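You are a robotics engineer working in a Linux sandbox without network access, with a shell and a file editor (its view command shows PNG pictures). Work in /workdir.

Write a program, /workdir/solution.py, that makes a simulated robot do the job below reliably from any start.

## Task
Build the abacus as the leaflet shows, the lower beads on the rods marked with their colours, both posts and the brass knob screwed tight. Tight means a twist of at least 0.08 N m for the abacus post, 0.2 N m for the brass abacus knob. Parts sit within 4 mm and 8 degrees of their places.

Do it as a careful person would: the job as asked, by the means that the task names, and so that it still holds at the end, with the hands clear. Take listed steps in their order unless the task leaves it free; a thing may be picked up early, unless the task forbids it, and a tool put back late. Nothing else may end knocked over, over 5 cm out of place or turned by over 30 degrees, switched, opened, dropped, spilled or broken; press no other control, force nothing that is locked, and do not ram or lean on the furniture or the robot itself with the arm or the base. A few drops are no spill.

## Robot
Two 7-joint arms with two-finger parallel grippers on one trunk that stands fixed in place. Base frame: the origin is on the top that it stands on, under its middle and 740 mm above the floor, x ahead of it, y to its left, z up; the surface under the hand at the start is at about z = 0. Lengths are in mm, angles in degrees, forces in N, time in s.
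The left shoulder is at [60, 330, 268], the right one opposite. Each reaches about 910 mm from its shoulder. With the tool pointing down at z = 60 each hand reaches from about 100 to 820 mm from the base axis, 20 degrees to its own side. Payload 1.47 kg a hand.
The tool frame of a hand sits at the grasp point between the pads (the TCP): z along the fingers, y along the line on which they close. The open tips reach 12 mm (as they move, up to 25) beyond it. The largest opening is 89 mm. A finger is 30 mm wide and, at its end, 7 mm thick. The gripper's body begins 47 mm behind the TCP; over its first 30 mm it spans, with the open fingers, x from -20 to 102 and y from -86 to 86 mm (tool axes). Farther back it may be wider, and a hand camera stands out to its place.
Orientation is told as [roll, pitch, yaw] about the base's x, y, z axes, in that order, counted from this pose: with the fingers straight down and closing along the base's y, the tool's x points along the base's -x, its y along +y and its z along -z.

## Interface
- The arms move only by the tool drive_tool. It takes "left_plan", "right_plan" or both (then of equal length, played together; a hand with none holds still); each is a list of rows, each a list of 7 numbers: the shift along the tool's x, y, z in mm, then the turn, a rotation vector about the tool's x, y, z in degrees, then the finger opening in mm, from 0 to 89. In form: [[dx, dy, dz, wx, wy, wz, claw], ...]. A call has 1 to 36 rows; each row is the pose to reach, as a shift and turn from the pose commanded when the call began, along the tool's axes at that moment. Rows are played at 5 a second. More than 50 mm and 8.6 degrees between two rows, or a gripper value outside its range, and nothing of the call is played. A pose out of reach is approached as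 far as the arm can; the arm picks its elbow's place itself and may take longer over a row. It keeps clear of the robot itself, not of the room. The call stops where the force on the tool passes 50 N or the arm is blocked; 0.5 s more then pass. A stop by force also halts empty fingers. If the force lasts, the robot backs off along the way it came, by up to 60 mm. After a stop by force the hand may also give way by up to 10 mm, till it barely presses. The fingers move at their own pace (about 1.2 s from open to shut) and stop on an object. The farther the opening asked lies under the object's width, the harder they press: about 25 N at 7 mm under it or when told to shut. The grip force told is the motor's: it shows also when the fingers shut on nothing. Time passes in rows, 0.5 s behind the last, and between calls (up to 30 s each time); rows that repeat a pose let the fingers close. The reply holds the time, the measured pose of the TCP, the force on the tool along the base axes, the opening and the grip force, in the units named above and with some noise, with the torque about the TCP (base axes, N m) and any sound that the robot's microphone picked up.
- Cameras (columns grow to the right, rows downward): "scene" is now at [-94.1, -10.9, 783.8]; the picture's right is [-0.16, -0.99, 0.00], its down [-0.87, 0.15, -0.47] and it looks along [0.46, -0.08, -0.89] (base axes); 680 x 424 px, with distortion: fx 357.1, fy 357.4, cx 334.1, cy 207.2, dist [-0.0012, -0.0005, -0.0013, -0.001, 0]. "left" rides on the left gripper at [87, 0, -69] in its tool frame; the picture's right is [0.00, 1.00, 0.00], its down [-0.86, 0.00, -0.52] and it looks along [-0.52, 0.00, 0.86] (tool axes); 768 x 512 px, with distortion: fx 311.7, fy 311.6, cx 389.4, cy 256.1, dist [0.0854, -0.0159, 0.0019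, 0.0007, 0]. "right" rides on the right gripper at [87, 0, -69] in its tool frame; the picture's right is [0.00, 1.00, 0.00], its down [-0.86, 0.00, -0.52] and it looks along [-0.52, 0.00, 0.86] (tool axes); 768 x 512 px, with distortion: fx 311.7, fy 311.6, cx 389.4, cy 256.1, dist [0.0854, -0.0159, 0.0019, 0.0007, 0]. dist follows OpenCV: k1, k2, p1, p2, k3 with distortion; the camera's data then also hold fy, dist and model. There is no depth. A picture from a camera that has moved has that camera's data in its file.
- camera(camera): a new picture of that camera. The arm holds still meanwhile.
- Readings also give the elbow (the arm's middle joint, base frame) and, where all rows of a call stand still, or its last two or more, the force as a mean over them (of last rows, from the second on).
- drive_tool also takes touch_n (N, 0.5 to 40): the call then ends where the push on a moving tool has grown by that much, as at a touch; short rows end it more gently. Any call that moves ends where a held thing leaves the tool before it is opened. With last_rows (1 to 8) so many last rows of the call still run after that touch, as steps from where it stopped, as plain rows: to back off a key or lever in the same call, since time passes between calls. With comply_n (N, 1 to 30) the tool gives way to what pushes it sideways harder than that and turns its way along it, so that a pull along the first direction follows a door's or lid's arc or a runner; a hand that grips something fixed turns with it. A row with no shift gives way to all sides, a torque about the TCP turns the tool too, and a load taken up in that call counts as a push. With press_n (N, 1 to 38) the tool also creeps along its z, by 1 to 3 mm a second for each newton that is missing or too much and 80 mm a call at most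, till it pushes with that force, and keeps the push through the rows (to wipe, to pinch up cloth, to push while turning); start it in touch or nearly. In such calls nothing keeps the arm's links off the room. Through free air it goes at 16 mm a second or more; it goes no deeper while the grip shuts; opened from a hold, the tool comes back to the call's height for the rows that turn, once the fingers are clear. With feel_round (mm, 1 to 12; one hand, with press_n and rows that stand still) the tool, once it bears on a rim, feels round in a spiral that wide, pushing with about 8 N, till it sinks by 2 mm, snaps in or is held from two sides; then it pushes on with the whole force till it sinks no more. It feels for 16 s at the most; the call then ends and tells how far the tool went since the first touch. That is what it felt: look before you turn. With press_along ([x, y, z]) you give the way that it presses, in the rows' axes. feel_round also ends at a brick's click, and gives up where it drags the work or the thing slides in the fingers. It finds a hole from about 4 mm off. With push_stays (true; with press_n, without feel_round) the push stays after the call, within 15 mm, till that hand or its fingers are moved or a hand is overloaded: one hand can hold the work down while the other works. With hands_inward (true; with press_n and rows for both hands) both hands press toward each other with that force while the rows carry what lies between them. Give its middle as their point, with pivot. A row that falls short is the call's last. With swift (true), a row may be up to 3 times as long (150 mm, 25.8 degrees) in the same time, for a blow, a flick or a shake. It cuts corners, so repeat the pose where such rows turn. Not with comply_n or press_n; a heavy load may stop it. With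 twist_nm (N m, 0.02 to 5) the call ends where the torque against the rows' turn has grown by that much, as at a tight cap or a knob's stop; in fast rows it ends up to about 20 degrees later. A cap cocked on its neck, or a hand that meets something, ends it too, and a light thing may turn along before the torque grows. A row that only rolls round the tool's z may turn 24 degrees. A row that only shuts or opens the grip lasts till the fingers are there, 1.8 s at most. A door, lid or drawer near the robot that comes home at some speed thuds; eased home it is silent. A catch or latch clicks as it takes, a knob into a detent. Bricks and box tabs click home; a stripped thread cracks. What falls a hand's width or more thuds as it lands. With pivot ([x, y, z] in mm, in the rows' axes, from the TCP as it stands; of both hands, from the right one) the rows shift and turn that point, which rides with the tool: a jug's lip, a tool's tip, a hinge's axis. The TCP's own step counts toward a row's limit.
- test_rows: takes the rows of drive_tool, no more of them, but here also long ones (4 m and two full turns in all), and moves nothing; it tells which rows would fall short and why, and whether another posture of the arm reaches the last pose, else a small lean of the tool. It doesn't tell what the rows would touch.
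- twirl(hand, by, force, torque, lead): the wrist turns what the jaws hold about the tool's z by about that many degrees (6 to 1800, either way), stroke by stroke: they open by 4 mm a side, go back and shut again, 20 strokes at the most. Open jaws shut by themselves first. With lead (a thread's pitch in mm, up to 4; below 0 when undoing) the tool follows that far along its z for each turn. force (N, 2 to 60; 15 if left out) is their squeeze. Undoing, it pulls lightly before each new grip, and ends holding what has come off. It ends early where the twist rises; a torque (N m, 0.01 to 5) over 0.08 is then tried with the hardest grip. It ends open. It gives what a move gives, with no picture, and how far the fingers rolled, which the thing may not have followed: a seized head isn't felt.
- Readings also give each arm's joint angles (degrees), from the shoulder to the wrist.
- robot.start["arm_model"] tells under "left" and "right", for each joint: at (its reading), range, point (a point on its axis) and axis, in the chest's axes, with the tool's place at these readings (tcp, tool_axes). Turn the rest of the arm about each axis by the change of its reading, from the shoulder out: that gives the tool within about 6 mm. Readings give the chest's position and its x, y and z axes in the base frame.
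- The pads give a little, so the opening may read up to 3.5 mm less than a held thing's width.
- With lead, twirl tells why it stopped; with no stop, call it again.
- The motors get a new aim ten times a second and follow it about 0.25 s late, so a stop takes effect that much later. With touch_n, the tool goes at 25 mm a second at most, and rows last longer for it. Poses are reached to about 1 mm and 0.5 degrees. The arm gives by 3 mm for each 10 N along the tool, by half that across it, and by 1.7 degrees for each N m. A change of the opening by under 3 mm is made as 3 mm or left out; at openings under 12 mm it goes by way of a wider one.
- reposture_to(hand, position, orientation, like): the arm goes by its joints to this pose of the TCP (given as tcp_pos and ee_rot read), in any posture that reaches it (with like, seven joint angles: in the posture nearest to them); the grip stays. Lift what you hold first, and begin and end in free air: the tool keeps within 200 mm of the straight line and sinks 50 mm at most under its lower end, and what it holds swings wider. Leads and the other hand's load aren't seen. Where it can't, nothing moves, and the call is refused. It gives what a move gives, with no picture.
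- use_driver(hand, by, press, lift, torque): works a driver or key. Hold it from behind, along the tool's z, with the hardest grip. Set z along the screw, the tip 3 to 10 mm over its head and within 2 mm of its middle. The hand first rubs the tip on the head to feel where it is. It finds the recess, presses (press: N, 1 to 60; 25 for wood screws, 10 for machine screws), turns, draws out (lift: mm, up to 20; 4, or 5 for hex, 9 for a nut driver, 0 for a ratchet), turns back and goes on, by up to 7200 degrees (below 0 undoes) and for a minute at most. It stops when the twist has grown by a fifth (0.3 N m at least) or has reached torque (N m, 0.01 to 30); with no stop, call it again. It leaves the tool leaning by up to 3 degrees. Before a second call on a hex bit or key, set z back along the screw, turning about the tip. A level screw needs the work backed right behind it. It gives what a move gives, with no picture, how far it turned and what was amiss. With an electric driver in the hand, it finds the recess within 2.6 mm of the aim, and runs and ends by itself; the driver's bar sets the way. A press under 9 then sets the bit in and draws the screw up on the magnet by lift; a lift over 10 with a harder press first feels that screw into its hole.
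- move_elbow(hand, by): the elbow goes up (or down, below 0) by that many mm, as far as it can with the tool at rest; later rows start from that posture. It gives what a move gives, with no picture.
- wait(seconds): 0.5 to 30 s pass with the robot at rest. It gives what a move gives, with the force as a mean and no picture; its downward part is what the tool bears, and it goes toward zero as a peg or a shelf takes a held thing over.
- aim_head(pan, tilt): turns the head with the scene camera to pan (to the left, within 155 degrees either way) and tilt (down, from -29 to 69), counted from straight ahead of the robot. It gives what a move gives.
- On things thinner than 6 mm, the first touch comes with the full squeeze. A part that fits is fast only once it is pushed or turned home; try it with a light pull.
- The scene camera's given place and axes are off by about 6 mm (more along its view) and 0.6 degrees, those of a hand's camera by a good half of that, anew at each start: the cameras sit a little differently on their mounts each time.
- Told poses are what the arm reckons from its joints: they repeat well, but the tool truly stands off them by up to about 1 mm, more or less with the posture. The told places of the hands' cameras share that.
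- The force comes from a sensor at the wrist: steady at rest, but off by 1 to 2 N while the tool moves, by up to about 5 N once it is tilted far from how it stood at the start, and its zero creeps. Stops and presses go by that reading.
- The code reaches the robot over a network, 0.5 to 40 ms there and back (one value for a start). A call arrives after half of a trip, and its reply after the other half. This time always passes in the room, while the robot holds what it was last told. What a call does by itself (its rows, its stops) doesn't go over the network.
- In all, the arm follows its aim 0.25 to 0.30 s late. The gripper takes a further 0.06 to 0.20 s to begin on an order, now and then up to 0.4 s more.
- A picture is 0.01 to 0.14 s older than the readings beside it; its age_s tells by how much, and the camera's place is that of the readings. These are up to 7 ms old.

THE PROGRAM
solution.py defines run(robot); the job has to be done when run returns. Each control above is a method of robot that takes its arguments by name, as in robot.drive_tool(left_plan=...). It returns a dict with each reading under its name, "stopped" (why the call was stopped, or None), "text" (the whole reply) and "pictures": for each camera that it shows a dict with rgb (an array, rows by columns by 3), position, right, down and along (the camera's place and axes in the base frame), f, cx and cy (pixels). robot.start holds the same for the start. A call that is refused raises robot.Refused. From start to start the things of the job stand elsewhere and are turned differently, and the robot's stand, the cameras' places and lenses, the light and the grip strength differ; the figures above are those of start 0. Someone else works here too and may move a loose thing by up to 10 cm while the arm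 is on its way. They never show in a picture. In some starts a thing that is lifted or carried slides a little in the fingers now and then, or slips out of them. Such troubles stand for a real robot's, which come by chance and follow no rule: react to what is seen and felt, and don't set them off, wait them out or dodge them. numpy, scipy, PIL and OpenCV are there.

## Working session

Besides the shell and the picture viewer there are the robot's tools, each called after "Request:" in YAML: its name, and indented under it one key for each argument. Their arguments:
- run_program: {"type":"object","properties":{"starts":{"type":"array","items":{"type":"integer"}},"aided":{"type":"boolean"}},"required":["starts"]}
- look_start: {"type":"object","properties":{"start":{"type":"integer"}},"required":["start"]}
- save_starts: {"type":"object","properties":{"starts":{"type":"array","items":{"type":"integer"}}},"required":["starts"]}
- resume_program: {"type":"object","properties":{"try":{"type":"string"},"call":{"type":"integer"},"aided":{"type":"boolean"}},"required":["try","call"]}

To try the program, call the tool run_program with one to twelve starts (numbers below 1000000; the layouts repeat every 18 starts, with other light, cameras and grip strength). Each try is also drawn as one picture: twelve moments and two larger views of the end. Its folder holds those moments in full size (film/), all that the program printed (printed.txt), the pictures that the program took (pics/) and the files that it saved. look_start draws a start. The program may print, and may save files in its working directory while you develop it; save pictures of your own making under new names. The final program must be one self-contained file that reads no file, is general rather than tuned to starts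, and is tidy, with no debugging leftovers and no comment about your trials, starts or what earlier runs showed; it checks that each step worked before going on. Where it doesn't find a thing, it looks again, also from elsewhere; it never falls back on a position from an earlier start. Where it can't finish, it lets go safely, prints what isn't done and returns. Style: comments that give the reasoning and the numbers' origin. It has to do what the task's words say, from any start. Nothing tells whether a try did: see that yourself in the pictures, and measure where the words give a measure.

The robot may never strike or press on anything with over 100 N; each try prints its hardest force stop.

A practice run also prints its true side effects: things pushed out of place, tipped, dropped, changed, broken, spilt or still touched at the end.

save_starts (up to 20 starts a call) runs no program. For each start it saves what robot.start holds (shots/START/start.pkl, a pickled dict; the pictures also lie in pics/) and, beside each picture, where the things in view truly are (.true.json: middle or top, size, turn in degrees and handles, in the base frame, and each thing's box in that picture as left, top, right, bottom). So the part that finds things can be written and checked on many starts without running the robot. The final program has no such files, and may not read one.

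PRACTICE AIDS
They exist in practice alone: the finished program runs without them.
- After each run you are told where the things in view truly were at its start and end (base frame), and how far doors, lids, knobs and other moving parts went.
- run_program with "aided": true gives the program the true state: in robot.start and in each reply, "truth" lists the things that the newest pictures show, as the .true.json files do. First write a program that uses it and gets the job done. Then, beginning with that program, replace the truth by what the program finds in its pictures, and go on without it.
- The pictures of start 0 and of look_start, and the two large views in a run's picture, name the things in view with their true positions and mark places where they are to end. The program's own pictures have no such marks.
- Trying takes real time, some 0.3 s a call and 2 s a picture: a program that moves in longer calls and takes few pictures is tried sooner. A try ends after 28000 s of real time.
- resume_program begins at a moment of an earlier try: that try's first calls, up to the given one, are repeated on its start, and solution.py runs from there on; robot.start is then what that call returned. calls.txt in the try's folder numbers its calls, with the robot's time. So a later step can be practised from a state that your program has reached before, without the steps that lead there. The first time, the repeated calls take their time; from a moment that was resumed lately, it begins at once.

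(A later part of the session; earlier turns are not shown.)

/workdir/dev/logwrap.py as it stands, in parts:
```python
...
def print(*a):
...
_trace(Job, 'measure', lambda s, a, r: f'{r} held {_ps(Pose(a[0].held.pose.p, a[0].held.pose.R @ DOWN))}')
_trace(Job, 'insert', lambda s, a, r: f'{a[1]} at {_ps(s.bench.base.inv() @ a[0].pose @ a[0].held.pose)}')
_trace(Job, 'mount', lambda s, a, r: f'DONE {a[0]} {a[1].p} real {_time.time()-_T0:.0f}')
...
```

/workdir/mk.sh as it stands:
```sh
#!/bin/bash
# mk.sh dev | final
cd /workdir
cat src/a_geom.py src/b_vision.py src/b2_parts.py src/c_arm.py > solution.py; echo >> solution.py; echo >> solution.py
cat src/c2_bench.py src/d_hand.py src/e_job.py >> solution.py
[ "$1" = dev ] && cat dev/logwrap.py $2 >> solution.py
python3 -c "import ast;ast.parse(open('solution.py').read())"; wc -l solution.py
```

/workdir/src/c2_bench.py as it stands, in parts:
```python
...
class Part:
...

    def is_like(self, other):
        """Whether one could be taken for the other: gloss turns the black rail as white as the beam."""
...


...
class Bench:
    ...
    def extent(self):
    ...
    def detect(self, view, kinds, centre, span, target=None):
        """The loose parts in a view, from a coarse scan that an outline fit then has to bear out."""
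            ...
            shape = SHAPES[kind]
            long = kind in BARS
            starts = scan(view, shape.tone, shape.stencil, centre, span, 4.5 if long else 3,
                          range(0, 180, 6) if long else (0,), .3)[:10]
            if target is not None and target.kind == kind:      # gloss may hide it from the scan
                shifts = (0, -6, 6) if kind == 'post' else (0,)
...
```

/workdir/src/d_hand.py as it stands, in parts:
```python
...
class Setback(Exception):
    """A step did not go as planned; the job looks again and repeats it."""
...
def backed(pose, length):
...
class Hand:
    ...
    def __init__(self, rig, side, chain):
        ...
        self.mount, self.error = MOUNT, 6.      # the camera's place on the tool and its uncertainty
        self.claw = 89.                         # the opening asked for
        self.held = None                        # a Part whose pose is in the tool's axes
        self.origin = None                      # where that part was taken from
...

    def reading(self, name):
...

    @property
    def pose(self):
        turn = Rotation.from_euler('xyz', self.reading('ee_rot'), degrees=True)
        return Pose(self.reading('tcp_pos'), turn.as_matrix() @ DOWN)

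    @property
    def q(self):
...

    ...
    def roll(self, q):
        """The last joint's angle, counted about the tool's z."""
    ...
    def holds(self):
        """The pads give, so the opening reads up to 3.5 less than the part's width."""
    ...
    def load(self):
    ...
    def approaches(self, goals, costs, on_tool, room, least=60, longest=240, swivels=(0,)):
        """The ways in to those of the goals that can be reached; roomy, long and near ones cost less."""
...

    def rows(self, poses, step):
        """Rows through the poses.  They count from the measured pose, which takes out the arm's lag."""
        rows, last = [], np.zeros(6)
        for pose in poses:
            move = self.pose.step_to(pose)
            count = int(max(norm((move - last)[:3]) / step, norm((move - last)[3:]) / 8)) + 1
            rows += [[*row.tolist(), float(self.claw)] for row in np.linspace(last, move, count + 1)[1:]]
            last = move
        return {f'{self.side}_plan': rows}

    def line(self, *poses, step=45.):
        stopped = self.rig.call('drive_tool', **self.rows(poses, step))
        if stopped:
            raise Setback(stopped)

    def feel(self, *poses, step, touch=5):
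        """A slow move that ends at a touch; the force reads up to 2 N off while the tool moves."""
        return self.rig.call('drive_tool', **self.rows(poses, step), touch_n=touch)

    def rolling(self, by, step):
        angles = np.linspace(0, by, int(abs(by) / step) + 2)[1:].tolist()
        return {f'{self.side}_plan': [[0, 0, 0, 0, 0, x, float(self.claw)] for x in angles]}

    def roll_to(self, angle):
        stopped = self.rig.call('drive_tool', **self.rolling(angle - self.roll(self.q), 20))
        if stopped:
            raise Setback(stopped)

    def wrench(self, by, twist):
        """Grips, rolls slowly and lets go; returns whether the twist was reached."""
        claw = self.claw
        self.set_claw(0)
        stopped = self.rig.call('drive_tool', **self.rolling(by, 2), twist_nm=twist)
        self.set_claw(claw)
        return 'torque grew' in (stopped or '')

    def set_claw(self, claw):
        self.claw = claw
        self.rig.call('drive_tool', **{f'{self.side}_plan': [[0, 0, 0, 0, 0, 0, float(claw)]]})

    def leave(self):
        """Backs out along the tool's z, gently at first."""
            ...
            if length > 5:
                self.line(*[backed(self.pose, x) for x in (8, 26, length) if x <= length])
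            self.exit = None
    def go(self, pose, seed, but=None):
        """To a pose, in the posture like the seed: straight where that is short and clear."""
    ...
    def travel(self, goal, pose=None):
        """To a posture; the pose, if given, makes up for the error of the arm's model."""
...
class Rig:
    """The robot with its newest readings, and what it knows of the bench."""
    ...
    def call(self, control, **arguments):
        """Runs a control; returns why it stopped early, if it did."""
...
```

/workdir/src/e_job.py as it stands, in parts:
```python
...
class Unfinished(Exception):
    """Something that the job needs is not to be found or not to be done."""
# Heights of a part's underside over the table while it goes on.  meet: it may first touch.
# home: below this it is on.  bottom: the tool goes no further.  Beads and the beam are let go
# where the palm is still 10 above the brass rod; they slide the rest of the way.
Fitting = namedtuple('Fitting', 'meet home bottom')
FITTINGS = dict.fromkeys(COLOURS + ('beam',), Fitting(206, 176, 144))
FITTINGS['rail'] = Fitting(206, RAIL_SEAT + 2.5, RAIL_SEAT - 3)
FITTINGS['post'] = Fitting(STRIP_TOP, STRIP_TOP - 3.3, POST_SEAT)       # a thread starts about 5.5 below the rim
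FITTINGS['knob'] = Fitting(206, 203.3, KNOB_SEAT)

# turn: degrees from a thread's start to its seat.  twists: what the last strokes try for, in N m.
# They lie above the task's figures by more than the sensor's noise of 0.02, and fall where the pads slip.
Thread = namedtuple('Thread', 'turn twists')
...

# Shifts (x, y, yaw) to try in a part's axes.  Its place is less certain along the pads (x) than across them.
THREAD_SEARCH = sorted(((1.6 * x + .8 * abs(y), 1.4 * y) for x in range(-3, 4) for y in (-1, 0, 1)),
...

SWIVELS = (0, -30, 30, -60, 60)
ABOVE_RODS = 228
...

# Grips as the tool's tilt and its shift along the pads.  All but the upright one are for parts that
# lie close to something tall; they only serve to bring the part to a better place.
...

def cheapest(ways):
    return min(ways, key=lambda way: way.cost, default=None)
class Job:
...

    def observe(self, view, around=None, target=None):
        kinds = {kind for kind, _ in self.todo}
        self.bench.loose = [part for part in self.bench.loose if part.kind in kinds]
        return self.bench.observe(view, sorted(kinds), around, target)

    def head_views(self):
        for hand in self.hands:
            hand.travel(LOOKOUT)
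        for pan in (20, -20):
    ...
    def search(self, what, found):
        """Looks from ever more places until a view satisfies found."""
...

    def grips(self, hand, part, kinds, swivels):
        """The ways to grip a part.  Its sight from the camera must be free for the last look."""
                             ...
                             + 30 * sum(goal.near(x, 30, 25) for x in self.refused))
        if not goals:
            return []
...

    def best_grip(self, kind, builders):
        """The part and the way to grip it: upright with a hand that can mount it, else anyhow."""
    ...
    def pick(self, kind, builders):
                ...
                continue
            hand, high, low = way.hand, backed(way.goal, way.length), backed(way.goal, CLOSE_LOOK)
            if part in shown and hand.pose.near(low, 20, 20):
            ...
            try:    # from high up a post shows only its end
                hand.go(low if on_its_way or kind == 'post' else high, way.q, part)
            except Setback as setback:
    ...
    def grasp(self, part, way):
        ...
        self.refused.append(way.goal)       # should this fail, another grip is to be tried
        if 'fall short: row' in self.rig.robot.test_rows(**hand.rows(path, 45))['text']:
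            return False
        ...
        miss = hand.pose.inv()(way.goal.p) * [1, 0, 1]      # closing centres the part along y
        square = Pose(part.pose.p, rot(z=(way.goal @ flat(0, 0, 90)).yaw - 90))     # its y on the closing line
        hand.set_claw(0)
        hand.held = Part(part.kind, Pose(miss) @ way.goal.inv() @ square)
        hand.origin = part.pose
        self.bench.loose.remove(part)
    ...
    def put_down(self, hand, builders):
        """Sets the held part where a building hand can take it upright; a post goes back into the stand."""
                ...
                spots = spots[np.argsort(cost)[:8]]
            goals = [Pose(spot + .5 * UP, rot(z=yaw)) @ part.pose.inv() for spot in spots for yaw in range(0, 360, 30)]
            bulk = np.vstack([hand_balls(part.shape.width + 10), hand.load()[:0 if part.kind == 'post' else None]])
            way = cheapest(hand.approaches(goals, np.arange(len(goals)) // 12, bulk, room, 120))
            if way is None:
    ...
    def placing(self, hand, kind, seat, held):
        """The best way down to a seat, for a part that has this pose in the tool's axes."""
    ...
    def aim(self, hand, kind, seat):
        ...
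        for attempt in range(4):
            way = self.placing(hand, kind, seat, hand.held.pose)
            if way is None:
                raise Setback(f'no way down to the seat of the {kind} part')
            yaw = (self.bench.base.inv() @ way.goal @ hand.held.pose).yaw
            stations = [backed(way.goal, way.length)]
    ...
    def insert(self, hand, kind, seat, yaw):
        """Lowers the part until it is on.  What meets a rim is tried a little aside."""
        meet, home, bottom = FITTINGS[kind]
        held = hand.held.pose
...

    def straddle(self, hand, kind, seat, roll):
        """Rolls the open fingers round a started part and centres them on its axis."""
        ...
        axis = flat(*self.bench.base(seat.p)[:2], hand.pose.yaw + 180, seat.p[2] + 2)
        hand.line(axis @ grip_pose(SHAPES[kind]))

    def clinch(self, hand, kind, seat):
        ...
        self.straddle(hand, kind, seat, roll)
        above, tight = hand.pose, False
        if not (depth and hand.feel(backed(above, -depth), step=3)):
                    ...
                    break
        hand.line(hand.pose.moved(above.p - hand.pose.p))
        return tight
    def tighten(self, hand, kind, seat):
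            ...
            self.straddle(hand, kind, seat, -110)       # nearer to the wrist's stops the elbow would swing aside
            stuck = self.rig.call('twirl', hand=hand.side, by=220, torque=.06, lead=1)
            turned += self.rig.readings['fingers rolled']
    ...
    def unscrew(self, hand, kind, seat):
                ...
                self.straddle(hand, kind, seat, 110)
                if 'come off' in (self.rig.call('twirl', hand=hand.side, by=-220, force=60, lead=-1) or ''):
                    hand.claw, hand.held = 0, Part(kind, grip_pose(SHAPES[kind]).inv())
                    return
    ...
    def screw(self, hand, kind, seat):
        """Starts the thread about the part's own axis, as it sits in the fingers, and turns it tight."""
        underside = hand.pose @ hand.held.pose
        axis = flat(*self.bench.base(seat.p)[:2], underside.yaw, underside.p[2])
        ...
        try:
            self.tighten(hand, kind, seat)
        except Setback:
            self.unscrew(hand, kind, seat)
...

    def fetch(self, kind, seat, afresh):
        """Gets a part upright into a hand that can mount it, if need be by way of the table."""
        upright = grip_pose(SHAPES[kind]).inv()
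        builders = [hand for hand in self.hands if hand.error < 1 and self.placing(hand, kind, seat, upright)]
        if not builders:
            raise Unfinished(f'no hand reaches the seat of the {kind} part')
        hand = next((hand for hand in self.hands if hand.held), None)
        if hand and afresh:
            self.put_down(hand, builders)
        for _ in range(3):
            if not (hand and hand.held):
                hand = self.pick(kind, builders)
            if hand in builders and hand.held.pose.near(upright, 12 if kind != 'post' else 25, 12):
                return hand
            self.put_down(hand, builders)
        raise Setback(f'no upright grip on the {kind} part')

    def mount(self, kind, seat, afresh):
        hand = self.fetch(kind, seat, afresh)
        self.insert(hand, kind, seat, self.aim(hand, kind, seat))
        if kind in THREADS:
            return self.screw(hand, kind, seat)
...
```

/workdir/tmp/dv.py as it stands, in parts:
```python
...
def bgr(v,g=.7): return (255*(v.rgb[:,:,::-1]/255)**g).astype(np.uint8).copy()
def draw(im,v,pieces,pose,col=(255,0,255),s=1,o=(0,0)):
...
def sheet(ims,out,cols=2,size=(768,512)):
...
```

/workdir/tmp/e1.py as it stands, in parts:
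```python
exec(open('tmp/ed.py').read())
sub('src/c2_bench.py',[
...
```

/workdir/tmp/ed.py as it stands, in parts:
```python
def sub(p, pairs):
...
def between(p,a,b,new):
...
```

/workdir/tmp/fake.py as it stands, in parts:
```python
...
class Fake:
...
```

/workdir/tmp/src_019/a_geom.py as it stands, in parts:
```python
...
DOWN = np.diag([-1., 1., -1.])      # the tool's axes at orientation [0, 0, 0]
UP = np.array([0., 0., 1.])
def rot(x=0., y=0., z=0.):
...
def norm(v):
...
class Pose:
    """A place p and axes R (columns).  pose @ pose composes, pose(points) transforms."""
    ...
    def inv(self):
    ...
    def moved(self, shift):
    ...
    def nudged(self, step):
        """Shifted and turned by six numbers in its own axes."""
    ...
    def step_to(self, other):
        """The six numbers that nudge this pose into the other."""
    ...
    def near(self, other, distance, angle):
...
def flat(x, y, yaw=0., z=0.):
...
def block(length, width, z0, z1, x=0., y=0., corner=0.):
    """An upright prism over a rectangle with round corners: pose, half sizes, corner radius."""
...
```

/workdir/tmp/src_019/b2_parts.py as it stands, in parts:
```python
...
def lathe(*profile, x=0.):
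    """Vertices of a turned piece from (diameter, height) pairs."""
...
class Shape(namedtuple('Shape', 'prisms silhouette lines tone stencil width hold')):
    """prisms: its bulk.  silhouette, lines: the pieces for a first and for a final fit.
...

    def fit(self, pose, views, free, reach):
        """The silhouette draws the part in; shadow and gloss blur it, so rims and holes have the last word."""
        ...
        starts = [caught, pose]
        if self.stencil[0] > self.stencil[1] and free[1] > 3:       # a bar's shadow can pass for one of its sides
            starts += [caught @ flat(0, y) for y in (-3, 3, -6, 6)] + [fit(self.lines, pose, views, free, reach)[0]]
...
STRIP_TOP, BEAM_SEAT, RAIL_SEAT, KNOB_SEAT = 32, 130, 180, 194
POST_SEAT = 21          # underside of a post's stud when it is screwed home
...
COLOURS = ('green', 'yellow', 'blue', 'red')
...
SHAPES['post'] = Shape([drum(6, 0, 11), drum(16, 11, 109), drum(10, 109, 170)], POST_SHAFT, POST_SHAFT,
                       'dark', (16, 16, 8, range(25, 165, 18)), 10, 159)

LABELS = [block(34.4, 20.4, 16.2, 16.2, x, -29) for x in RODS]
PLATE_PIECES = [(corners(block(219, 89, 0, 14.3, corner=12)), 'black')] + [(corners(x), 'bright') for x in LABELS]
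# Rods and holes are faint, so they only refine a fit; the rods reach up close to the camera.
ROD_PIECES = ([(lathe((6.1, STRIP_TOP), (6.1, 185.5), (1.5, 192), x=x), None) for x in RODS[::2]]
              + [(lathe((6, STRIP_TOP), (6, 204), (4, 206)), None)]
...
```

```bash
cd /workdir; for k in 7 12 16 19 22 24 27 28 29; do f=runs/020_start$k/log.txt; echo -n "$k: "; python3 - <<E
import re
L=open('$f').read().split('\n'); n=0; z=[]
for l in L:
    if 'measure:' in l: z=[]
    if 'drive_*' in l and 'STOP' in l: z.append(re.search(r', ([\d.]+)\]',l)[1]+l.split('drive_*')[1][1])
    if 'insert:' in l and any(k in l for k in ('beam','rail','post','knob')): print(l.split()[2],z,end='; ')
print()
E
done; f=runs/020_start24/log.txt; n=$(grep -n "fingers missed" $f | cut -d: -f1); sed -n "$((n-6)),$((n+12))p" $f | cut -c1-150;  f=runs/020_start23/log.txt; n=$(grep -n "fingers missed" $f | cut -d: -f1); sed -n "$((n)),$((n+12))p" $f | cut -c1-150
```

```text
7: post ['184.4r']; post ['184.1r']; beam []; rail ['206.3r']; knob ['226.2r']; 
12: post ['183.9r']; post ['193.5r']; beam ['231.3r', '204.7r', '232.7r', '199.3r']; rail ['220.5r', '206.6r']; knob ['230.9r', '226.1r']; 
16: post ['184.2r']; post ['184.4r']; beam ['221.1l', '233.1l', '232.5l']; rail ['206.4r']; knob ['231.3r', '232.7r', '226.4r']; 
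19: post []; post ['184.2r']; beam []; rail ['206.6r']; knob ['226.5r']; 
22: post ['183.8r']; post ['184.7r']; beam []; rail ['206.6r']; knob ['230.6r', '232.0r', '226.5r']; 
24: post ['184.0r']; post ['185.5r']; beam ['205.0r']; rail ['223.4r', '223.7r', '209.8r']; knob ['226.6r']; 
27: post ['184.7l']; post ['186.9l']; beam []; rail ['220.7l', '206.7l']; knob ['226.2l']; 
28: post ['190.7r', '191.3r', '184.6r']; post ['185.9r']; beam ['220.7l']; rail ['205.8l']; knob ['230.8l', '232.3l', '226.5l']; 
29: post []; post ['184.4r']; beam []; rail ['206.9r']; knob ['226.6r']; 
  459.4   PIC 34 left pick
  459.4 observe: 3 shown of 15 (0.2s)
  459.4 best_grip: green [94.7 -2.2  0. ][0. 0. 0.] ev 7.7 left cost 15 len 240.0 [94.7 -2.2 30.6][  0. -26. 180.] (0.9s)
  459.4   test_rows every row is in reach
  463.7   drive_* l [94.4, -2.8, 29.8] [0.0, -26.1, 180.0] g50.3 F[0.2, 0.2, 0.5] q[76, 6, -3, 149, 40, 41, 38]    
  465.3   drive_  l [94.9, -2.8, 29.7] [0.0, -26.1, 180.0] g0.0 F[0.5, 0.0, 0.5] q[76, 6, -3, 149, 40, 41, 38]    
  465.3 PRINT Trying again: the fingers missed the green part
  466.8   drive_  l [94.9, -2.8, 29.7] [0.0, -26.1, 180.0] g44.9 F[0.5, 0.1, 0.4] q[76, 6, -3, 149, 40, 41, 38]    
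  468.8   drive_  l [199.4, -1.3, 246.7] [0.0, -25.6, -179.8] g44.9 F[0.2, 0.5, 0.1] q[70, -11, -15, 126, 18, 80, 50]    
  469.8   PIC 35 left recover
  469.8 observe: 4 shown of 15 (0.3s)
  469.8 best_grip: green [169.2  27.8   0. ][0. 0. 0.] ev 0.9 left cost 5 len 240.0 [169.2  27.8  26.5][   0.    0. -150.] (0.1s)
  471.3   drive_  l [200.2, -2.2, 246.6] [0.0, -25.7, -179.8] g50.0 F[-0.1, 0.6, 0.2] q[70, -11, -15, 126, 18, 80, 50]    
  472.9   drive_  l [169.0, 27.6, 266.6] [0.3, -0.1, -150.0] g50.0 F[0.2, 0.1, 0.0] q[66, -31, 3, 139, 2, 72, 98]    
  473.9   PIC 36 left pick
  473.9 observe: 4 shown of 15 (0.2s)
  473.9 best_grip: green [169.2  28.2   0. ][0. 0. 0.] ev 1.8 left cost 4 len 240.0 [169.2  28.2  26.5][   0.    0. -105.] (0.1s)
  475.0   drive_  l [169.0, 27.4, 266.6] [0.2, -0.2, -150.2] g50.0 F[0.3, -0.1, 0.1] q[66, -31, 3, 139, 2, 72, 98]    
  476.9   drive_  l [168.6, 29.4, 86.6] [-0.2, 0.1, -105.0] g50.0 F[0.4, 0.1, 0.0] q[55, -14, 16, 158, 7, 36, 140]    
  536.8 PRINT Trying again: the fingers missed the yellow part
  538.2   drive_  r [386.4, -418.7, 25.8] [0.1, -0.1, 59.8] g45.2 F[0.8, -0.1, 0.7] q[-17, 1, 2, 156, 0, 23, 105]    
  540.3   drive_  r [387.0, -420.5, 267.3] [0.1, -0.2, 59.8] g45.2 F[0.5, 0.1, 0.4] q[-18, -27, 2, 136, 1, 71, 104]    
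  541.4   PIC 46 right recover
  541.4 observe: 9 shown of 15 (0.6s)
  541.4 best_grip: yellow [ 303.8 -455.1    0. ][0. 0. 0.] ev 0.9 right cost 4 len 240.0 [ 303.8 -455.1   26.5][ 0.  0. 75.] (0.1s)
  543.1   drive_  r [386.8, -420.3, 266.9] [0.1, -0.1, 59.8] g50.2 F[0.4, -0.1, 0.4] q[-18, -27, 2, 136, 1, 71, 104]    
  544.3   drive_  r [303.7, -455.0, 265.9] [0.1, -0.3, 75.0] g50.2 F[0.5, 0.0, 0.3] q[-17, -41, -8, 145, -5, 76, 83]    
  545.3   PIC 47 right pick
  545.3 observe: 5 shown of 15 (0.3s)
  545.3 best_grip: yellow [ 303.5 -455.1    0. ][0. 0. 0.] ev 1.8 right cost 4 len 240.0 [ 303.5 -455.1   26.5][ 0.  0. 75.] (0.1s)
  546.5   drive_  r [303.5, -454.8, 266.0] [0.1, -0.3, 75.0] g50.2 F[0.7, 0.0, 0.5] q[-17, -41, -8, 145, -5, 76, 83]    
  547.9   drive_  r [304.2, -455.7, 87.3] [0.2, 0.1, 75.0] g50.2 F[0.7, -0.2, 0.3] q[-18, -24, -10, 166, -7, 38, 83]    
```

```bash
cd /workdir; cat > tmp/x_play.py <<'E'
def run(robot):
    rig=Rig(robot); _RIG.append(rig); hand=rig.hands[1]; out=[]
    rig.hands[0].travel(PARK)
    goal=Pose([437,-205,260],rot(z=86)@DOWN); q,_=hand.chain.solve([goal]); hand.travel(q[0],goal)
    cmd=[goal]
    def mv(tag,d,n=1,**k):
        d=np.r_[cmd[0].R.T@np.array(d[:3],float),d[3:] if len(d)>3 else [0,0,0]]
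        rows=[[*(d*(i+1)/n).tolist(),float(hand.claw)] for i in range(n)]+[[*d.tolist(),float(hand.claw)]]*k.pop('hold',0)
        rig.call('drive_tool',right_plan=rows,**k); cmd[0]=cmd[0].nudged(d)
        e=cmd[0].step_to(hand.pose); out.append(f"{tag} {np.round(cmd[0].p-goal.p,1)} err {np.round(hand.pose.p-cmd[0].p,1)} {np.round(e[3:],1)}")
    for i in range(3): mv('still',[0,0,0])
    rig.call('wait',seconds=3); out.append(f"wait {np.round(hand.pose.p-cmd[0].p,1)}")
    for i in range(6): mv('down',[0,0,-3],2)
    for i in range(4): mv('down*',[0,0,-3],2,touch_n=5)
    for i in range(6): mv('x',[.3,0,0])
    for i in range(6): mv('-x',[-.3,0,0])
    for i in range(6): mv('y',[0,.3,0])
    for i in range(6): mv('-y',[0,-.3,0])
    for i in range(3): mv('up',[0,0,12]); mv('dn',[0,0,-12],5,touch_n=5)
    for i in range(4): mv('hold',[0,0,-3],2,hold=6)
    open('play.txt','w').write('\n'.join(out))
E
./mk.sh dev tmp/x_play.py
```

```text
1630 solution.py
```

Request:
run_program:
  starts: [9]
  aided: true

```text
start 9: the program ran to its end; ended at 58 s after 50 calls; force stops 0; side effects: none; picture: runs/021_start9/film.png
truly, at the start (base frame, mm): toy abacus base middle [457.0, 389.0, 103.0], turned 180.0 degrees; green abacus bead middle [544.0, 211.0, 10.0], turned -62.0 degrees; green abacus bead middle [230.0, 217.0, 10.0], turned -163.0 degrees; green abacus bead middle [327.0, 174.0, 10.0], turned 90.0 degrees; green abacus bead middle [308.0, 512.0, 10.0], turned 116.0 degrees; yellow abacus bead middle [393.0, -232.0, 10.0], turned 169.0 degrees; yellow abacus bead middle [96.0, -57.0, 10.0], turned 31.0 degrees; yellow abacus bead middle [289.0, 70.0, 10.0], turned -68.0 degrees; yellow abacus bead middle [215.0, 294.0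, 10.0], turned -127.0 degrees; blue abacus bead middle [525.0, 53.0, 10.0], turned -1.0 degrees; blue abacus bead middle [474.0, 248.0, 10.0], turned 86.0 degrees; blue abacus bead middle [396.0, 201.0, 10.0], turned -9.0 degrees; red abacus bead middle [148.0, 48.0, 10.0], turned -23.0 degrees; red abacus bead middle [418.0, 588.0, 10.0], turned 157.0 degrees; white abacus beam middle [522.0, 613.0, 6.0], turned 115.0 degrees; black abacus rail middle [341.0, -103.0, 7.0], turned -14.0 degrees
truly, at the end (base frame, mm): toy abacus base middle [457.0, 389.0, 103.0], turned 180.0 degrees; green abacus bead middle [544.0, 211.0, 10.0], turned -62.0 degrees; green abacus bead middle [230.0, 217.0, 10.0], turned -163.0 degrees; green abacus bead middle [327.0, 174.0, 10.0], turned 90.0 degrees; green abacus bead middle [308.0, 512.0, 10.0], turned 116.0 degrees; yellow abacus bead middle [393.0, -232.0, 10.0], turned 169.0 degrees; yellow abacus bead middle [96.0, -57.0, 10.0], turned 31.0 degrees; yellow abacus bead middle [289.0, 70.0, 10.0], turned -68.0 degrees; yellow abacus bead middle [215.0, 294.0, 10.0], turned -127.0 degrees; blue abacus bead middle [525.0, 53.0, 10.0], turned -1.0 degrees; blue abacus bead middle [474.0, 248.0, 10.0], turned 86.0 degrees; blue abacus bead middle [396.0, 201.0, 10.0], turned -9.0 degrees; red abacus bead middle [148.0, 48.0, 10.0], turned -23.0 degrees; red abacus bead middle [418.0, 588.0, 10.0], turned 157.0 degrees; white abacus beam middle [522.0, 613.0, 6.0], turned 115.0 degrees; black abacus rail middle [341.0, -103.0, 7.0], turned -14.0 degrees
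```

```bash
cd /workdir; cat runs/021_start9/play.txt
```

```text
still [0. 0. 0.] err [-0.1 -0.2  0.3] [-0.1 -0.2 -0. ]
still [0. 0. 0.] err [-0.1 -0.2  0.3] [-0.1 -0.2 -0. ]
still [0. 0. 0.] err [-0.1 -0.2  0.3] [-0.1 -0.2 -0. ]
wait [-0.1 -0.2  0.3]
down [ 0.  0. -3.] err [-0.1 -0.2 -0.1] [-0.1 -0.2 -0. ]
down [ 0.  0. -6.] err [ 0.3 -0.2 -0.3] [-0.1 -0.2 -0. ]
down [ 0.  0. -9.] err [ 0.2 -0.2 -1. ] [-0.1 -0.2 -0. ]
down [  0.   0. -12.] err [ 0.1 -0.1  0.2] [-0.1 -0.2 -0. ]
down [  0.   0. -15.] err [-0.1 -0.1 -0.5] [-0.1 -0.2 -0. ]
down [  0.   0. -18.] err [ 0.2 -0.2  0.2] [-0.1 -0.2 -0. ]
down* [  0.   0. -21.] err [ 0.3 -0.1  0.1] [-0.1 -0.2 -0. ]
down* [  0.   0. -24.] err [-0.1 -0.1 -0.6] [-0.1 -0.1 -0. ]
down* [  0.   0. -27.] err [ 0.2  0.  -0.1] [-0.1 -0.2 -0. ]
down* [  0.   0. -30.] err [ 0.4 -0.1 -0.2] [-0.1 -0.2 -0. ]
x [  0.3   0.  -30. ] err [ 0.1 -0.1  0. ] [-0.1 -0.2 -0. ]
x [  0.6   0.  -30. ] err [-0.2 -0.1  0. ] [-0.1 -0.2 -0. ]
x [  0.9   0.  -30. ] err [-0.5 -0.1  0. ] [-0.1 -0.2 -0. ]
x [  1.2   0.  -30. ] err [ 0.2  0.3 -0.4] [-0.1 -0.2 -0. ]
x [  1.5   0.  -30. ] err [-0.1  0.3 -0.4] [-0.1 -0.2 -0. ]
x [  1.8   0.  -30. ] err [-0.1 -0.6 -0.2] [-0.1 -0.2 -0. ]
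-x [  1.5   0.  -30. ] err [ 0.2 -0.6 -0.2] [-0.1 -0.2 -0. ]
-x [  1.2   0.  -30. ] err [-0.1  0.3 -0.2] [-0.1 -0.2 -0. ]
-x [  0.9   0.  -30. ] err [ 0.1  0.3 -0.2] [-0.1 -0.2 -0. ]
-x [  0.6   0.  -30. ] err [-0.4 -0.1 -0.2] [-0.1 -0.2 -0. ]
-x [  0.3   0.  -30. ] err [-0.1 -0.1 -0.3] [-0.1 -0.2 -0. ]
-x [  0.   0. -30.] err [ 0.2 -0.1 -0.3] [-0.1 -0.2 -0. ]
y [  0.    0.3 -30. ] err [ 0.2 -0.4 -0.3] [-0.1 -0.2 -0. ]
y [  0.    0.6 -30. ] err [-0.1  0.4 -0.4] [-0.1 -0.2 -0. ]
y [  0.    0.9 -30. ] err [ 0.  -0.  -0.4] [-0.1 -0.2 -0. ]
y [  0.    1.2 -30. ] err [ 0.  -0.3 -0.4] [-0.1 -0.2 -0. ]
y [  0.    1.5 -30. ] err [ 0.  -0.6 -0.4] [-0.1 -0.2 -0. ]
y [  0.    1.8 -30. ] err [-0.3 -0.  -0.3] [-0.1 -0.2 -0. ]
-y [  0.    1.5 -30. ] err [-0.3  0.2 -0.3] [-0.1 -0.2 -0. ]
-y [  0.    1.2 -30. ] err [ 0.1 -0.4 -0.3] [-0.1 -0.2 -0. ]
-y [  0.    0.9 -30. ] err [ 0.1 -0.  -0.3] [-0.1 -0.2 -0. ]
-y [  0.    0.6 -30. ] err [ 0.1  0.3 -0.3] [-0.1 -0.2 -0. ]
-y [  0.    0.3 -30. ] err [ 0.1  0.6 -0.3] [-0.1 -0.2 -0. ]
-y [  0.   0. -30.] err [ 0.4 -0.1 -0.4] [-0.1 -0.2 -0. ]
up [  0.   0. -18.] err [-0.2 -0.1  0.2] [ 0.  -0.2 -0. ]
dn [  0.   0. -30.] err [ 0.  -0.2  0.2] [-0.1 -0.2 -0. ]
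up [  0.   0. -18.] err [-0.2 -0.2 -0.4] [ 0.  -0.2 -0. ]
dn [  0.   0. -30.] err [-0.3 -0.1  0. ] [-0.1 -0.2 -0. ]
up [  0.   0. -18.] err [-0.5  0.  -0.4] [-0.1 -0.2 -0. ]
dn [  0.   0. -30.] err [-0.1  0.2 -0.2] [-0.1 -0.2 -0. ]
hold [  0.   0. -33.] err [0.  0.1 0. ] [-0.1 -0.2 -0. ]
hold [  0.   0. -36.] err [ 0.   0.2 -0.3] [-0.1 -0.2 -0. ]
hold [  0.   0. -39.] err [ 0.2  0.3 -0.1] [-0.1 -0.2 -0. ]
hold [  0.   0. -42.] err [0.1 0.3 0.2] [-0.1 -0.2 -0. ]
```

```bash
cd /workdir; sed -n '300,303p' runs/020_start8/calls.txt | cut -c1-260; grep -h "STOP" runs/020_start8/log.txt | sed 's/.*STOP//' | sed 's/[0-9.]\+/N/g' | sort | uniq -c | sort -rn | head -5; grep -rh "STOP" runs/00*/printed.txt 2>/dev/null | head -3 | cut -c1-400
```

```text
300 539.0 s wait
301 539.1 s camera
302 540.1 s drive_tool
303 541.1 s drive_tool
     32  stopped in row N (right hand): the force on the tool changed by as much as was asked; the commanded pose now lies on the row's line, as far along as t  
      3  the twist at the wrist rose to the torque asked for  
      3  stopped in row N (right hand): the torque grew by the amount asked; the commanded pose is now the measured one twist N 
      1  stopped in row N (right hand): the force on the tool changed by as much as was asked; the commanded pose now lies on the row's line, as far along as   
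STOP stopped in row 22 (right hand): the force on the tool changed by as much as was asked; the commanded pose now lies on the row's line, as far along as the tool got
STOP stopped in row 17 (right hand): the force on the tool changed by as much as was asked; the commanded pose now lies on the row's line, as far along as the tool got
STOP stopped in row 18 (right hand): the force on the tool changed by as much as was asked; the commanded pose now lies on the row's line, as far along as the tool got
```

```bash
cd /workdir; cat > tmp/e2.py <<'E'
exec(open('tmp/ed.py').read())
between('src/d_hand.py',"    def rows(self, poses, step):","    def leave(self):",'''    def rows(self, poses, step):
        rows, last = [], np.zeros(6)
        for pose in poses:
            move = self.order.step_to(pose)
            count = int(max(norm((move - last)[:3]) / step, norm((move - last)[3:]) / 8)) + 1
            rows += list(np.linspace(last, move, count + 1)[1:])
            last = move
        return rows

    def plan(self, rows):
        return {f'{self.side}_plan': [[*map(float, row), float(self.claw)] for row in rows]}

    def settle(self, order):
        """Notes the pose commanded, from which the next rows count.

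        The joints move in steps, so the tool stands up to half a millimetre off it; counting from
        the measured pose would double that.  A fifth of the miss is taken over, so that no error lasts.
        """
        self.order = order.nudged(order.step_to(self.pose) / 5) if order.near(self.pose, 2.5, 1.2) else self.pose

    def drive(self, rows, **guards):
        """Plays the rows; returns why they stopped early, if they did."""
        before, end = (self.order.nudged(row) for row in [np.zeros(6), *rows][-2:])
        stopped = self.rig.call('drive_tool', **self.plan(rows), **guards)
        if stopped and 'touch_n' in guards:     # the order stays on the rows' line
            way = (end.p - before.p) / max(norm(end.p - before.p), 1e-6)
            end = end.moved(way * np.dot(self.pose.p - end.p, way))
        elif stopped:
            end = self.pose
        self.settle(end)
        return stopped

    def line(self, *poses):
        if stopped := self.drive(self.rows(poses, 45)):
            raise Setback(stopped)

    def feel(self, *poses, step, touch=5):
        """A slow move that ends at a touch; the force reads up to 2 N off while the tool moves."""
        return self.drive(self.rows(poses, step), touch_n=touch)

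    @staticmethod
    def rolling(by, step):
        return np.linspace(np.zeros(6), [0, 0, 0, 0, 0, by], int(abs(by) / step) + 2)[1:]

    def roll_to(self, angle):
        if stopped := self.drive(self.rolling(angle - self.roll(self.q), 20)):
            raise Setback(stopped)

    def twirl(self, **arguments):
        stopped = self.rig.call('twirl', hand=self.side, **arguments)
        self.settle(self.pose)
        return stopped or ''

    def wrench(self, by, twist):
        """Grips, rolls slowly and lets go; returns whether the twist was reached."""
        claw = self.claw
        self.set_claw(0)
        stopped = self.drive(self.rolling(by, 2), twist_nm=twist)
        self.set_claw(claw)
        return 'torque grew' in (stopped or '')

    def set_claw(self, claw):
        self.claw = claw
        self.drive([np.zeros(6)])

''')
sub('src/d_hand.py',[
("""        self.claw = 89.                         # the opening asked for
""","""        self.order, self.claw = self.pose, 89.  # the pose and the opening asked for
"""),
("""                    if stopped:
                        raise Setback(stopped)
                return
""","""                    self.settle(self.pose if stopped else aim)
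                    if stopped:
                        raise Setback(stopped)
                return
"""),
("self.line(*[backed(self.pose, x) for x in (8, 26, length) if x <= length])","self.line(*[backed(self.order, x) for x in (8, 26, length) if x <= length])"),
])
sub('src/b2_parts.py',[
("""        if self.stencil[0] > self.stencil[1] and free[1] > 3: ""","""        if self.long and free[1] > 3: """),
("""    def fit(self, pose, views, free, reach):""","""    @property
    def long(self):
        return self.stencil[0] > self.stencil[1]

    def fit(self, pose, views, free, reach):"""),
("""range(25, 165, 18)), 10, 159)
""","""range(25, 165, 18)), 10, 159)
# A post that has slipped from the fingers comes to lie on its shaft; here x points to its tip.
FALLEN = Pose([-85, 0, 8], rot(y=90))
FALLEN_LINES = [(FALLEN(vertices), tone) for vertices, tone in POST_LINES + [(lathe((6, 0), (6, 11)), None)]]
SHAPES['fallen'] = Shape([block(170, 16, 0, 16)], FALLEN_LINES[:2], FALLEN_LINES, 'dark', (156, 14, 0, [8]), 16, LOW_HOLD)
"""),
])
sub('src/c2_bench.py',[
("""    def is_like(self, other):""","""    @property
    def upright(self):
        \"\"\"Its pose in the axes in which it is mounted.\"\"\"
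        return self.pose @ FALLEN if self.kind == 'fallen' else self.pose

    def is_like(self, other):"""),
("            long = kind in BARS\n","            long = shape.long\n"),
("""            if target is not None and target.kind == kind: ""","""            if kind == 'fallen':        # the scan does not tell its ends apart
                starts += [(score, pose @ flat(0, 0, 180)) for score, pose in starts]
            if target is not None and target.kind == kind: """),
])
sub('src/e_job.py',[
("""# home: below this it is on.  bottom: the tool goes no further.  Beads and the beam are let go
# where the palm is still 10 above the brass rod; they slide the rest of the way.
Fitting = namedtuple('Fitting', 'meet home bottom')
FITTINGS = dict.fromkeys(COLOURS + ('beam',), Fitting(206, 176, 144))
FITTINGS['rail'] = Fitting(206, RAIL_SEAT + 2.5, RAIL_SEAT - 3)
FITTINGS['post'] = Fitting(STRIP_TOP, STRIP_TOP - 3.3, POST_SEAT)       # a thread starts about 5.5 below the rim
FITTINGS['knob'] = Fitting(206, 203.3, KNOB_SEAT)
""","""# home: below this it is on.  bottom: the tool goes no further.  Beads and the beam are let go
# where the palm is still 10 above the brass rod; they slide the rest of the way.
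# play: how far off the part still finds its way on.
Fitting = namedtuple('Fitting', 'meet home bottom play')
FITTINGS = dict.fromkeys(COLOURS, Fitting(206, 176, 144, 2.))
FITTINGS['beam'] = Fitting(206, 176, 144, .5)
FITTINGS['rail'] = Fitting(206, RAIL_SEAT + 2.5, RAIL_SEAT - 3, .5)
FITTINGS['post'] = Fitting(STRIP_TOP, STRIP_TOP - 3.3, POST_SEAT, 1.)       # a thread starts about 5.5 below the rim
FITTINGS['knob'] = Fitting(206, 203.3, KNOB_SEAT, 1.)
"""),
])
between('src/e_job.py',"# Shifts (x, y, yaw) to try","SWIVELS =",'''# Shifts to try in a part's axes, in units of its play.  Its place is less certain along the pads (x).
SEARCH = np.array(sorted(((1.6 * x + .8 * abs(y), 1.4 * y) for x in range(-3, 4) for y in (-1, 0, 1)),
                         key=lambda shift: np.hypot(shift[0], 1.8 * shift[1]))[:15])

''')
between('src/e_job.py',"# Grips as the tool's tilt","def cheapest(",'''# Grips as the tool's yaw, its tilt and its shift along the pads.  From a ready one the part can be
# mounted.  An awkward one, for a part close to something tall, only serves to bring it to a better place.
ALL_ROUND, EITHER_WAY = range(0, 360, 15), (0, 180)
LEANS = [(0, 0), (-15, 0), (-26, 0), (-32, -6), (-32, -11), (20, 0), (35, 0), (50, 0), (50, 5), (65, 0)]
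READY = dict.fromkeys(SHAPES, [(yaw, 0, 0) for yaw in ALL_ROUND])
AWKWARD = dict.fromkeys(SHAPES, [(yaw, *lean) for yaw in ALL_ROUND for lean in LEANS])
READY.update(dict.fromkeys(BARS, [(yaw, 0, 0) for yaw in EITHER_WAY]))
AWKWARD.update(dict.fromkeys(BARS, list(itertools.product(EITHER_WAY, (0, -26, 35, 50), (0, -40, 40, -75, 75)))))
AWKWARD['post'] = READY['post']
READY['fallen'] = [(0, 50, 0)]      # once the post is upright, the tool leans by the other 40 degrees
AWKWARD['fallen'] = list(itertools.product(EITHER_WAY, (0, -26, 35, 50), (0,)))


def grip_pose(kind, yaw=0, tilt=0, shift=0):
    """The tool in a part's axes.  A tilted finger dips with one corner, so it takes the part there."""
    a = np.radians(tilt)
    depth = 8 / (np.cos(a) + abs(np.sin(a)))
    contact = [-np.sign(tilt) * (15 - depth), 0, 24.5 - depth]
    R = DOWN @ rot(y=tilt)
    return flat(0, 0, yaw) @ Pose([shift, 0, SHAPES[kind].hold - 16.5] - R @ contact, R)


def ready_held(kind):
    """A part as it sits in a ready grip."""
    return Part(kind, grip_pose(kind, *READY[kind][0]).inv())


''')
between('src/e_job.py',"    def observe(self, view","    def head_views",'''    def observe(self, view, around=None, target=None):
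        kinds, known = [kind for kind, _ in self.todo], [part.kind for part in self.bench.loose]
        if known and known.count('post') < kinds.count('post'):
            kinds.append('fallen')
        self.bench.loose = [part for part in self.bench.loose if part.kind in kinds]
        return self.bench.observe(view, sorted(set(kinds)), around, target)

''')
between('src/e_job.py',"    def grips(self, hand","        if not goals:",'''    def grips(self, hand, part, choices, swivels):
        """The ways to grip a part.  Its sight from the camera must be free for the last look."""
        goals, costs = [], []
        for yaw, tilt, shift in choices[part.kind]:
            goal = part.pose @ grip_pose(part.kind, yaw, tilt, shift)
            if not any(goal.near(x, 4, 5) for x in self.refused):
                goals.append(goal)
                costs.append(abs(tilt) / 2 + abs(shift) * 36 / part.shape.stencil[0]
                             + 30 * sum(goal.near(x, 30, 25) for x in self.refused))
''')
between('src/e_job.py',"    def best_grip(self","            hand, high, low =",'''    def best_grip(self, builders):
        """The part and the way to grip it: ready in a hand that can mount it, else anyhow.

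        builders: for each kind of part that would do, the hands that can mount it.
        """
        for choices, swivels in ((READY, [0]), (READY, SWIVELS), (AWKWARD, SWIVELS)):
            found = [(way.cost + 12 / (.3 + part.evidence), part, way)
                     for part in self.bench.loose if part.kind in builders
                     for hand in (builders[part.kind] if choices is READY else self.hands)
                     for way in self.grips(hand, part, choices, swivels)]
            if found:
                return min(found, key=lambda x: x[0])[1:]
        return None, None

    def pick(self, kind, builders):
        """Goes to a part, looks from high and from close by, grips and lifts it; returns the hand."""
        shown = []
        for _ in range(14):
            part, way = self.best_grip(builders)
            if part is None:        # what was given up on gets another chance
                self.refused, self.bench.mirages = self.refused[-2:], []
                self.search(f'a {kind} part within reach', lambda view: self.observe(view) and self.best_grip(builders)[0])
                shown = []
                continue
''')
sub('src/e_job.py',[
("hand.go(low if on_its_way or kind == 'post' else high","hand.go(low if on_its_way or part.kind == 'post' else high"),
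("test_rows(**hand.rows(path, 45))","test_rows(**hand.plan(hand.rows(path, 45)))"),
("""        square = Pose(part.pose.p, rot(z=(way.goal @ flat(0, 0, 90)).yaw - 90))     # its y on the closing line
""","""        square = Pose(part.pose.p, rot(z=(way.goal @ flat(0, 0, 90)).yaw - 90))     # its y on the closing line
        if part.kind == 'fallen':       # the only part whose ends differ
            square = part.pose
"""),
("""        \"\"\"Sets the held part where a building hand can take it upright; a post goes back into the stand.\"\"\"""",
 """        \"\"\"Sets the held part where a building hand has a ready grip on it; a post goes back into the stand.\"\"\""""),
("""            goals = [Pose(spot + .5 * UP, rot(z=yaw)) @ part.pose.inv() for spot in spots for yaw in range(0, 360, 30)]
""","""            rests = [Pose(spot + .5 * UP, rot(z=yaw)) for spot in spots for yaw in range(0, 360, 30)]
            regrips = [rest @ ready_held(part.kind).pose.inv() for rest in rests]
            costs = np.arange(len(rests)) // 12 + 40 * ~np.any([x.chain.solve(regrips)[1] for x in builders], 0)
"""),
("hand.approaches(goals, np.arange(len(goals)) // 12, bulk, room, 120)","hand.approaches([rest @ part.pose.inv() for rest in rests], costs, bulk, room, 120)"),
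("way = self.placing(hand, kind, seat, hand.held.pose)","way = self.placing(hand, kind, seat, hand.held.upright)"),
("@ way.goal @ hand.held.pose).yaw","@ way.goal @ hand.held.upright).yaw"),
("hand.line(axis @ grip_pose(SHAPES[kind]))","hand.line(axis @ grip_pose(kind))"),
("stuck = self.rig.call('twirl', hand=hand.side, by=220, torque=.06, lead=1)","stuck = hand.twirl(by=220, torque=.06, lead=1)"),
("""if 'come off' in (self.rig.call('twirl', hand=hand.side, by=-220, force=60, lead=-1) or ''):
                    hand.claw, hand.held = 0, Part(kind, grip_pose(SHAPES[kind]).inv())""","""if 'come off' in hand.twirl(by=-220, force=60, lead=-1):
                    hand.claw, hand.held = 0, ready_held(kind)"""),
("above, tight = hand.pose, False","above, tight = hand.order, False"),
("hand.line(hand.pose.moved(above.p - hand.pose.p))","hand.line(Pose(above.p, hand.order.R))"),
])
between('src/e_job.py',"        meet, home, bottom = FITTINGS[kind]","    def straddle(",'''        meet, home, bottom, play = FITTINGS[kind]
        held = hand.held.upright
        if kind in BARS:        # it comes from aside, level over the rods
            hand.line(self.bench.base @ flat(seat.p[0], 0, yaw, ABOVE_RODS + 4) @ held.inv())
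        for shift in play * SEARCH[:5 if kind in COLOURS else None]:
            aim = self.bench.base @ flat(seat.p[0], 0, yaw) @ flat(*shift)
            hand.line(aim.moved((meet + 10) * UP) @ held.inv())
            unloaded = hand.reading('force')[2]
            for height in (meet + 4, bottom):       # the wrist's slight tilt, as measured, is made up for
                if hand.feel(Pose(aim(height * UP) - hand.pose.R @ held.p, hand.order.R),
                             step=4 if kind in COLOURS + ('beam',) else 2.5, touch=10 if kind in COLOURS else 5):
                    break
            if not hand.holds():
                raise Setback(f'the {kind} part has left the fingers')
            if hand.pose(held.p)[2] < home:
                return
            hand.line(hand.order.moved(2.5 * UP))
            if hand.reading('force')[2] < unloaded - 2:     # it has caught, and would lift the base
                return hand.line(hand.order.moved(-2.5 * UP))
            hand.line(hand.order.moved((meet + 10 - hand.pose(held.p)[2]) * UP))
        raise Setback(f'the {kind} part does not go on')

''')
between('src/e_job.py',"        underside = hand.pose @ hand.held.pose","        try:\n            self.tighten",'''        sideways = hand.held.kind == 'fallen'       # the hand then has room for a short turn only
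        axis = Pose(self.bench.base(seat.p))
        try:
            hand.line(*[axis @ flat(0, 0, -angle, -angle / 240) @ axis.inv() @ hand.order
                        for angle in range(15, 31 if sideways else 121, 15)])
        except Setback as setback:      # the strokes that follow show whether the thread has taken
            print('The first turn was cut short:', setback)
        hand.set_claw(hand.held.shape.width + 8)
        hand.held = None
        if sideways:
            hand.leave()
            way = self.placing(hand, kind, seat, ready_held(kind).pose)
            hand.go(backed(way.goal, way.length), way.q)
            hand.exit = hand.order
            hand.feel(backed(way.goal, 45), way.goal, step=5)
''')
between('src/e_job.py',"    def fetch(self, kind","    def mount(self",'''    def fetch(self, kind, seat, afresh):
        """Gets a part ready into a hand that can mount it, if need be by way of the table."""
        able = [hand for hand in self.hands if hand.error < 1 and self.placing(hand, kind, seat, ready_held(kind).pose)]
        if not able:
            raise Unfinished(f'no hand reaches the seat of the {kind} part')
        builders = {kind: able}
        if kind == 'post':
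            builders['fallen'] = [x for x in able if self.placing(x, kind, seat, ready_held('fallen').upright)] or able
        hand = next((hand for hand in self.hands if hand.held), None)
        if hand and afresh:
            self.put_down(hand, builders[hand.held.kind])
        for _ in range(3):
            if not (hand and hand.held):
                hand = self.pick(kind, builders)
            held = hand.held
            if hand in builders[held.kind] and held.pose.near(ready_held(held.kind).pose, 25 if kind == 'post' else 12, 12):
                return hand
            self.put_down(hand, builders[held.kind])
        raise Setback(f'no ready grip on the {kind} part')

''')
sub('dev/logwrap.py',[("hand.held.pose","hand.held.pose")]) if 0 else None
sub('dev/logwrap.py',[("@ a[0].pose @ a[0].held.pose)","@ a[0].pose @ a[0].held.upright)")])
E
python3 tmp/e2.py; python3 --version; grep -n "grip_pose(\|UPRIGHT\|LEANING" src/e_job.py; ./mk.sh dev
cat > tmp/t52.py <<'E'
exec(open('/workdir/tmp/fake.py').read())
ims=[]
for a in sys.argv[1:]:
    run,n=a.split(':'); r,k=run.split('/'); v=load(f'runs/{r}_start{k}/p{int(n):03d}.pkl'); d=v.d
    job=Job(Fake(int(k)%18)); B=job.bench; P=lambda x:None if x is None else Pose(*x)
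    B.table=(P(d['table'][0]),d['table'][1]); B.base=P(d['base']); B.leaflet=P(d['leaflet']); B.stand=P(d['stand']); B.built=[(k,P(p)) for k,p in d['built']]
    t=time.time(); F=B.detect(v,['post','fallen','rail','beam'],*B.extent()); im=bgr(v)
    print(a,d['by'],[(x.kind,x.pose.p[:2].round(1).tolist(),round(x.pose.yaw,1),round(x.evidence,2)) for x in F],round(time.time()-t,1))
    for x in F: draw(im,v,x.shape.lines,x.pose,(255,255,0) if x.kind!='fallen' else (255,0,255))
    ims.append(im)
sheet(ims[:4],'tmp/o.png')
E
grep PIC runs/020_start21/log.txt | sed -n '12,34p' | awk '{printf "%s:%s:%s ",$3,$4,$5}'
```

```text
Python 3.13.15
47:def grip_pose(kind, yaw=0, tilt=0, shift=0):
58:    return Part(kind, grip_pose(kind, *READY[kind][0]).inv())
165:            goal = part.pose @ grip_pose(part.kind, yaw, tilt, shift)
400:        hand.line(axis @ grip_pose(kind))
1675 solution.py
12:right:sight 13:right:sight 14:right:recover 15:right:pick 16:right:sight 17:right:sight 18:right:measure 19:right:measure 20:right:pick 21:scene:head_views 22:scene:head_views 23:left:hand_views 24:left:hand_views 25:left:hand_views 26:right:hand_views 27:right:hand_views 28:right:hand_views 29:right:pick 30:scene:head_views 31:scene:head_views 32:left:hand_views 33:left:hand_views 34:left:hand_views 
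```

```bash
cd /workdir; python3 tmp/t52.py 020/21:14 020/21:20 020/21:22 020/21:15 020/21:21 020/21:26 020/21:27 020/21:28 020/21:29 020/21:1 020/21:2 020/21:8; python3 -c "
import cv2; i=cv2.imread('/workdir/tmp/o.png'); cv2.imwrite('/workdir/tmp/o.png',cv2.resize(i,None,fx=.8,fy=.8,interpolation=cv2.INTER_AREA))"
```

```text
020/21:14 recover [('rail', [447.5, -570.7], np.float64(138.5), np.float64(0.52))] 1.0
020/21:20 pick [] 0.6
020/21:22 head_views [('rail', [450.3, -550.8], np.float64(138.2), np.float64(0.93)), ('fallen', [429.4, -346.7], np.float64(-102.1), np.float64(0.74))] 0.9
020/21:15 pick [('rail', [452.9, -575.4], np.float64(138.5), np.float64(0.94)), ('post', [470.1, -469.6], np.float64(0.0), np.float64(0.54)), ('fallen', [429.5, -370.1], np.float64(-101.1), np.float64(0.5))] 1.0
020/21:21 head_views [('beam', [479.3, 159.7], np.float64(82.7), np.float64(0.8))] 1.0
020/21:26 hand_views [('rail', [453.5, -575.8], np.float64(138.5), np.float64(0.96)), ('fallen', [429.4, -369.9], np.float64(-101.2), np.float64(0.59)), ('rail', [744.5, -461.5], np.float64(88.3), np.float64(0.53)), ('fallen', [752.8, -561.6], np.float64(-89.8), np.float64(0.48))] 1.1
020/21:27 hand_views [('fallen', [428.8, -369.4], np.float64(-101.1), np.float64(0.52))] 0.8
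020/21:28 hand_views [('fallen', [430.2, -368.1], np.float64(-101.1), np.float64(0.71)), ('fallen', [751.1, -504.7], np.float64(92.8), np.float64(0.48)), ('fallen', [750.9, -641.6], np.float64(-91.9), np.float64(0.46)), ('fallen', [750.6, -406.2], np.float64(92.3), np.float64(0.42)), ('rail', [736.9, -413.2], np.float64(88.7), np.float64(0.4)), ('post', [463.8, -566.2], np.float64(0.0), np.float64(0.19))] 1.3
020/21:29 pick [('rail', [452.3, -576.2], np.float64(138.4), np.float64(0.99))] 1.4
020/21:1 head_views [('beam', [479.3, 159.8], np.float64(82.6), np.float64(0.77)), ('beam', [541.7, 1.8], np.float64(89.4), np.float64(0.35))] 0.4
020/21:2 head_views [('beam', [547.2, -224.2], np.float64(88.8), np.float64(0.42))] 1.2
020/21:8 calibrate [] 1.3
```

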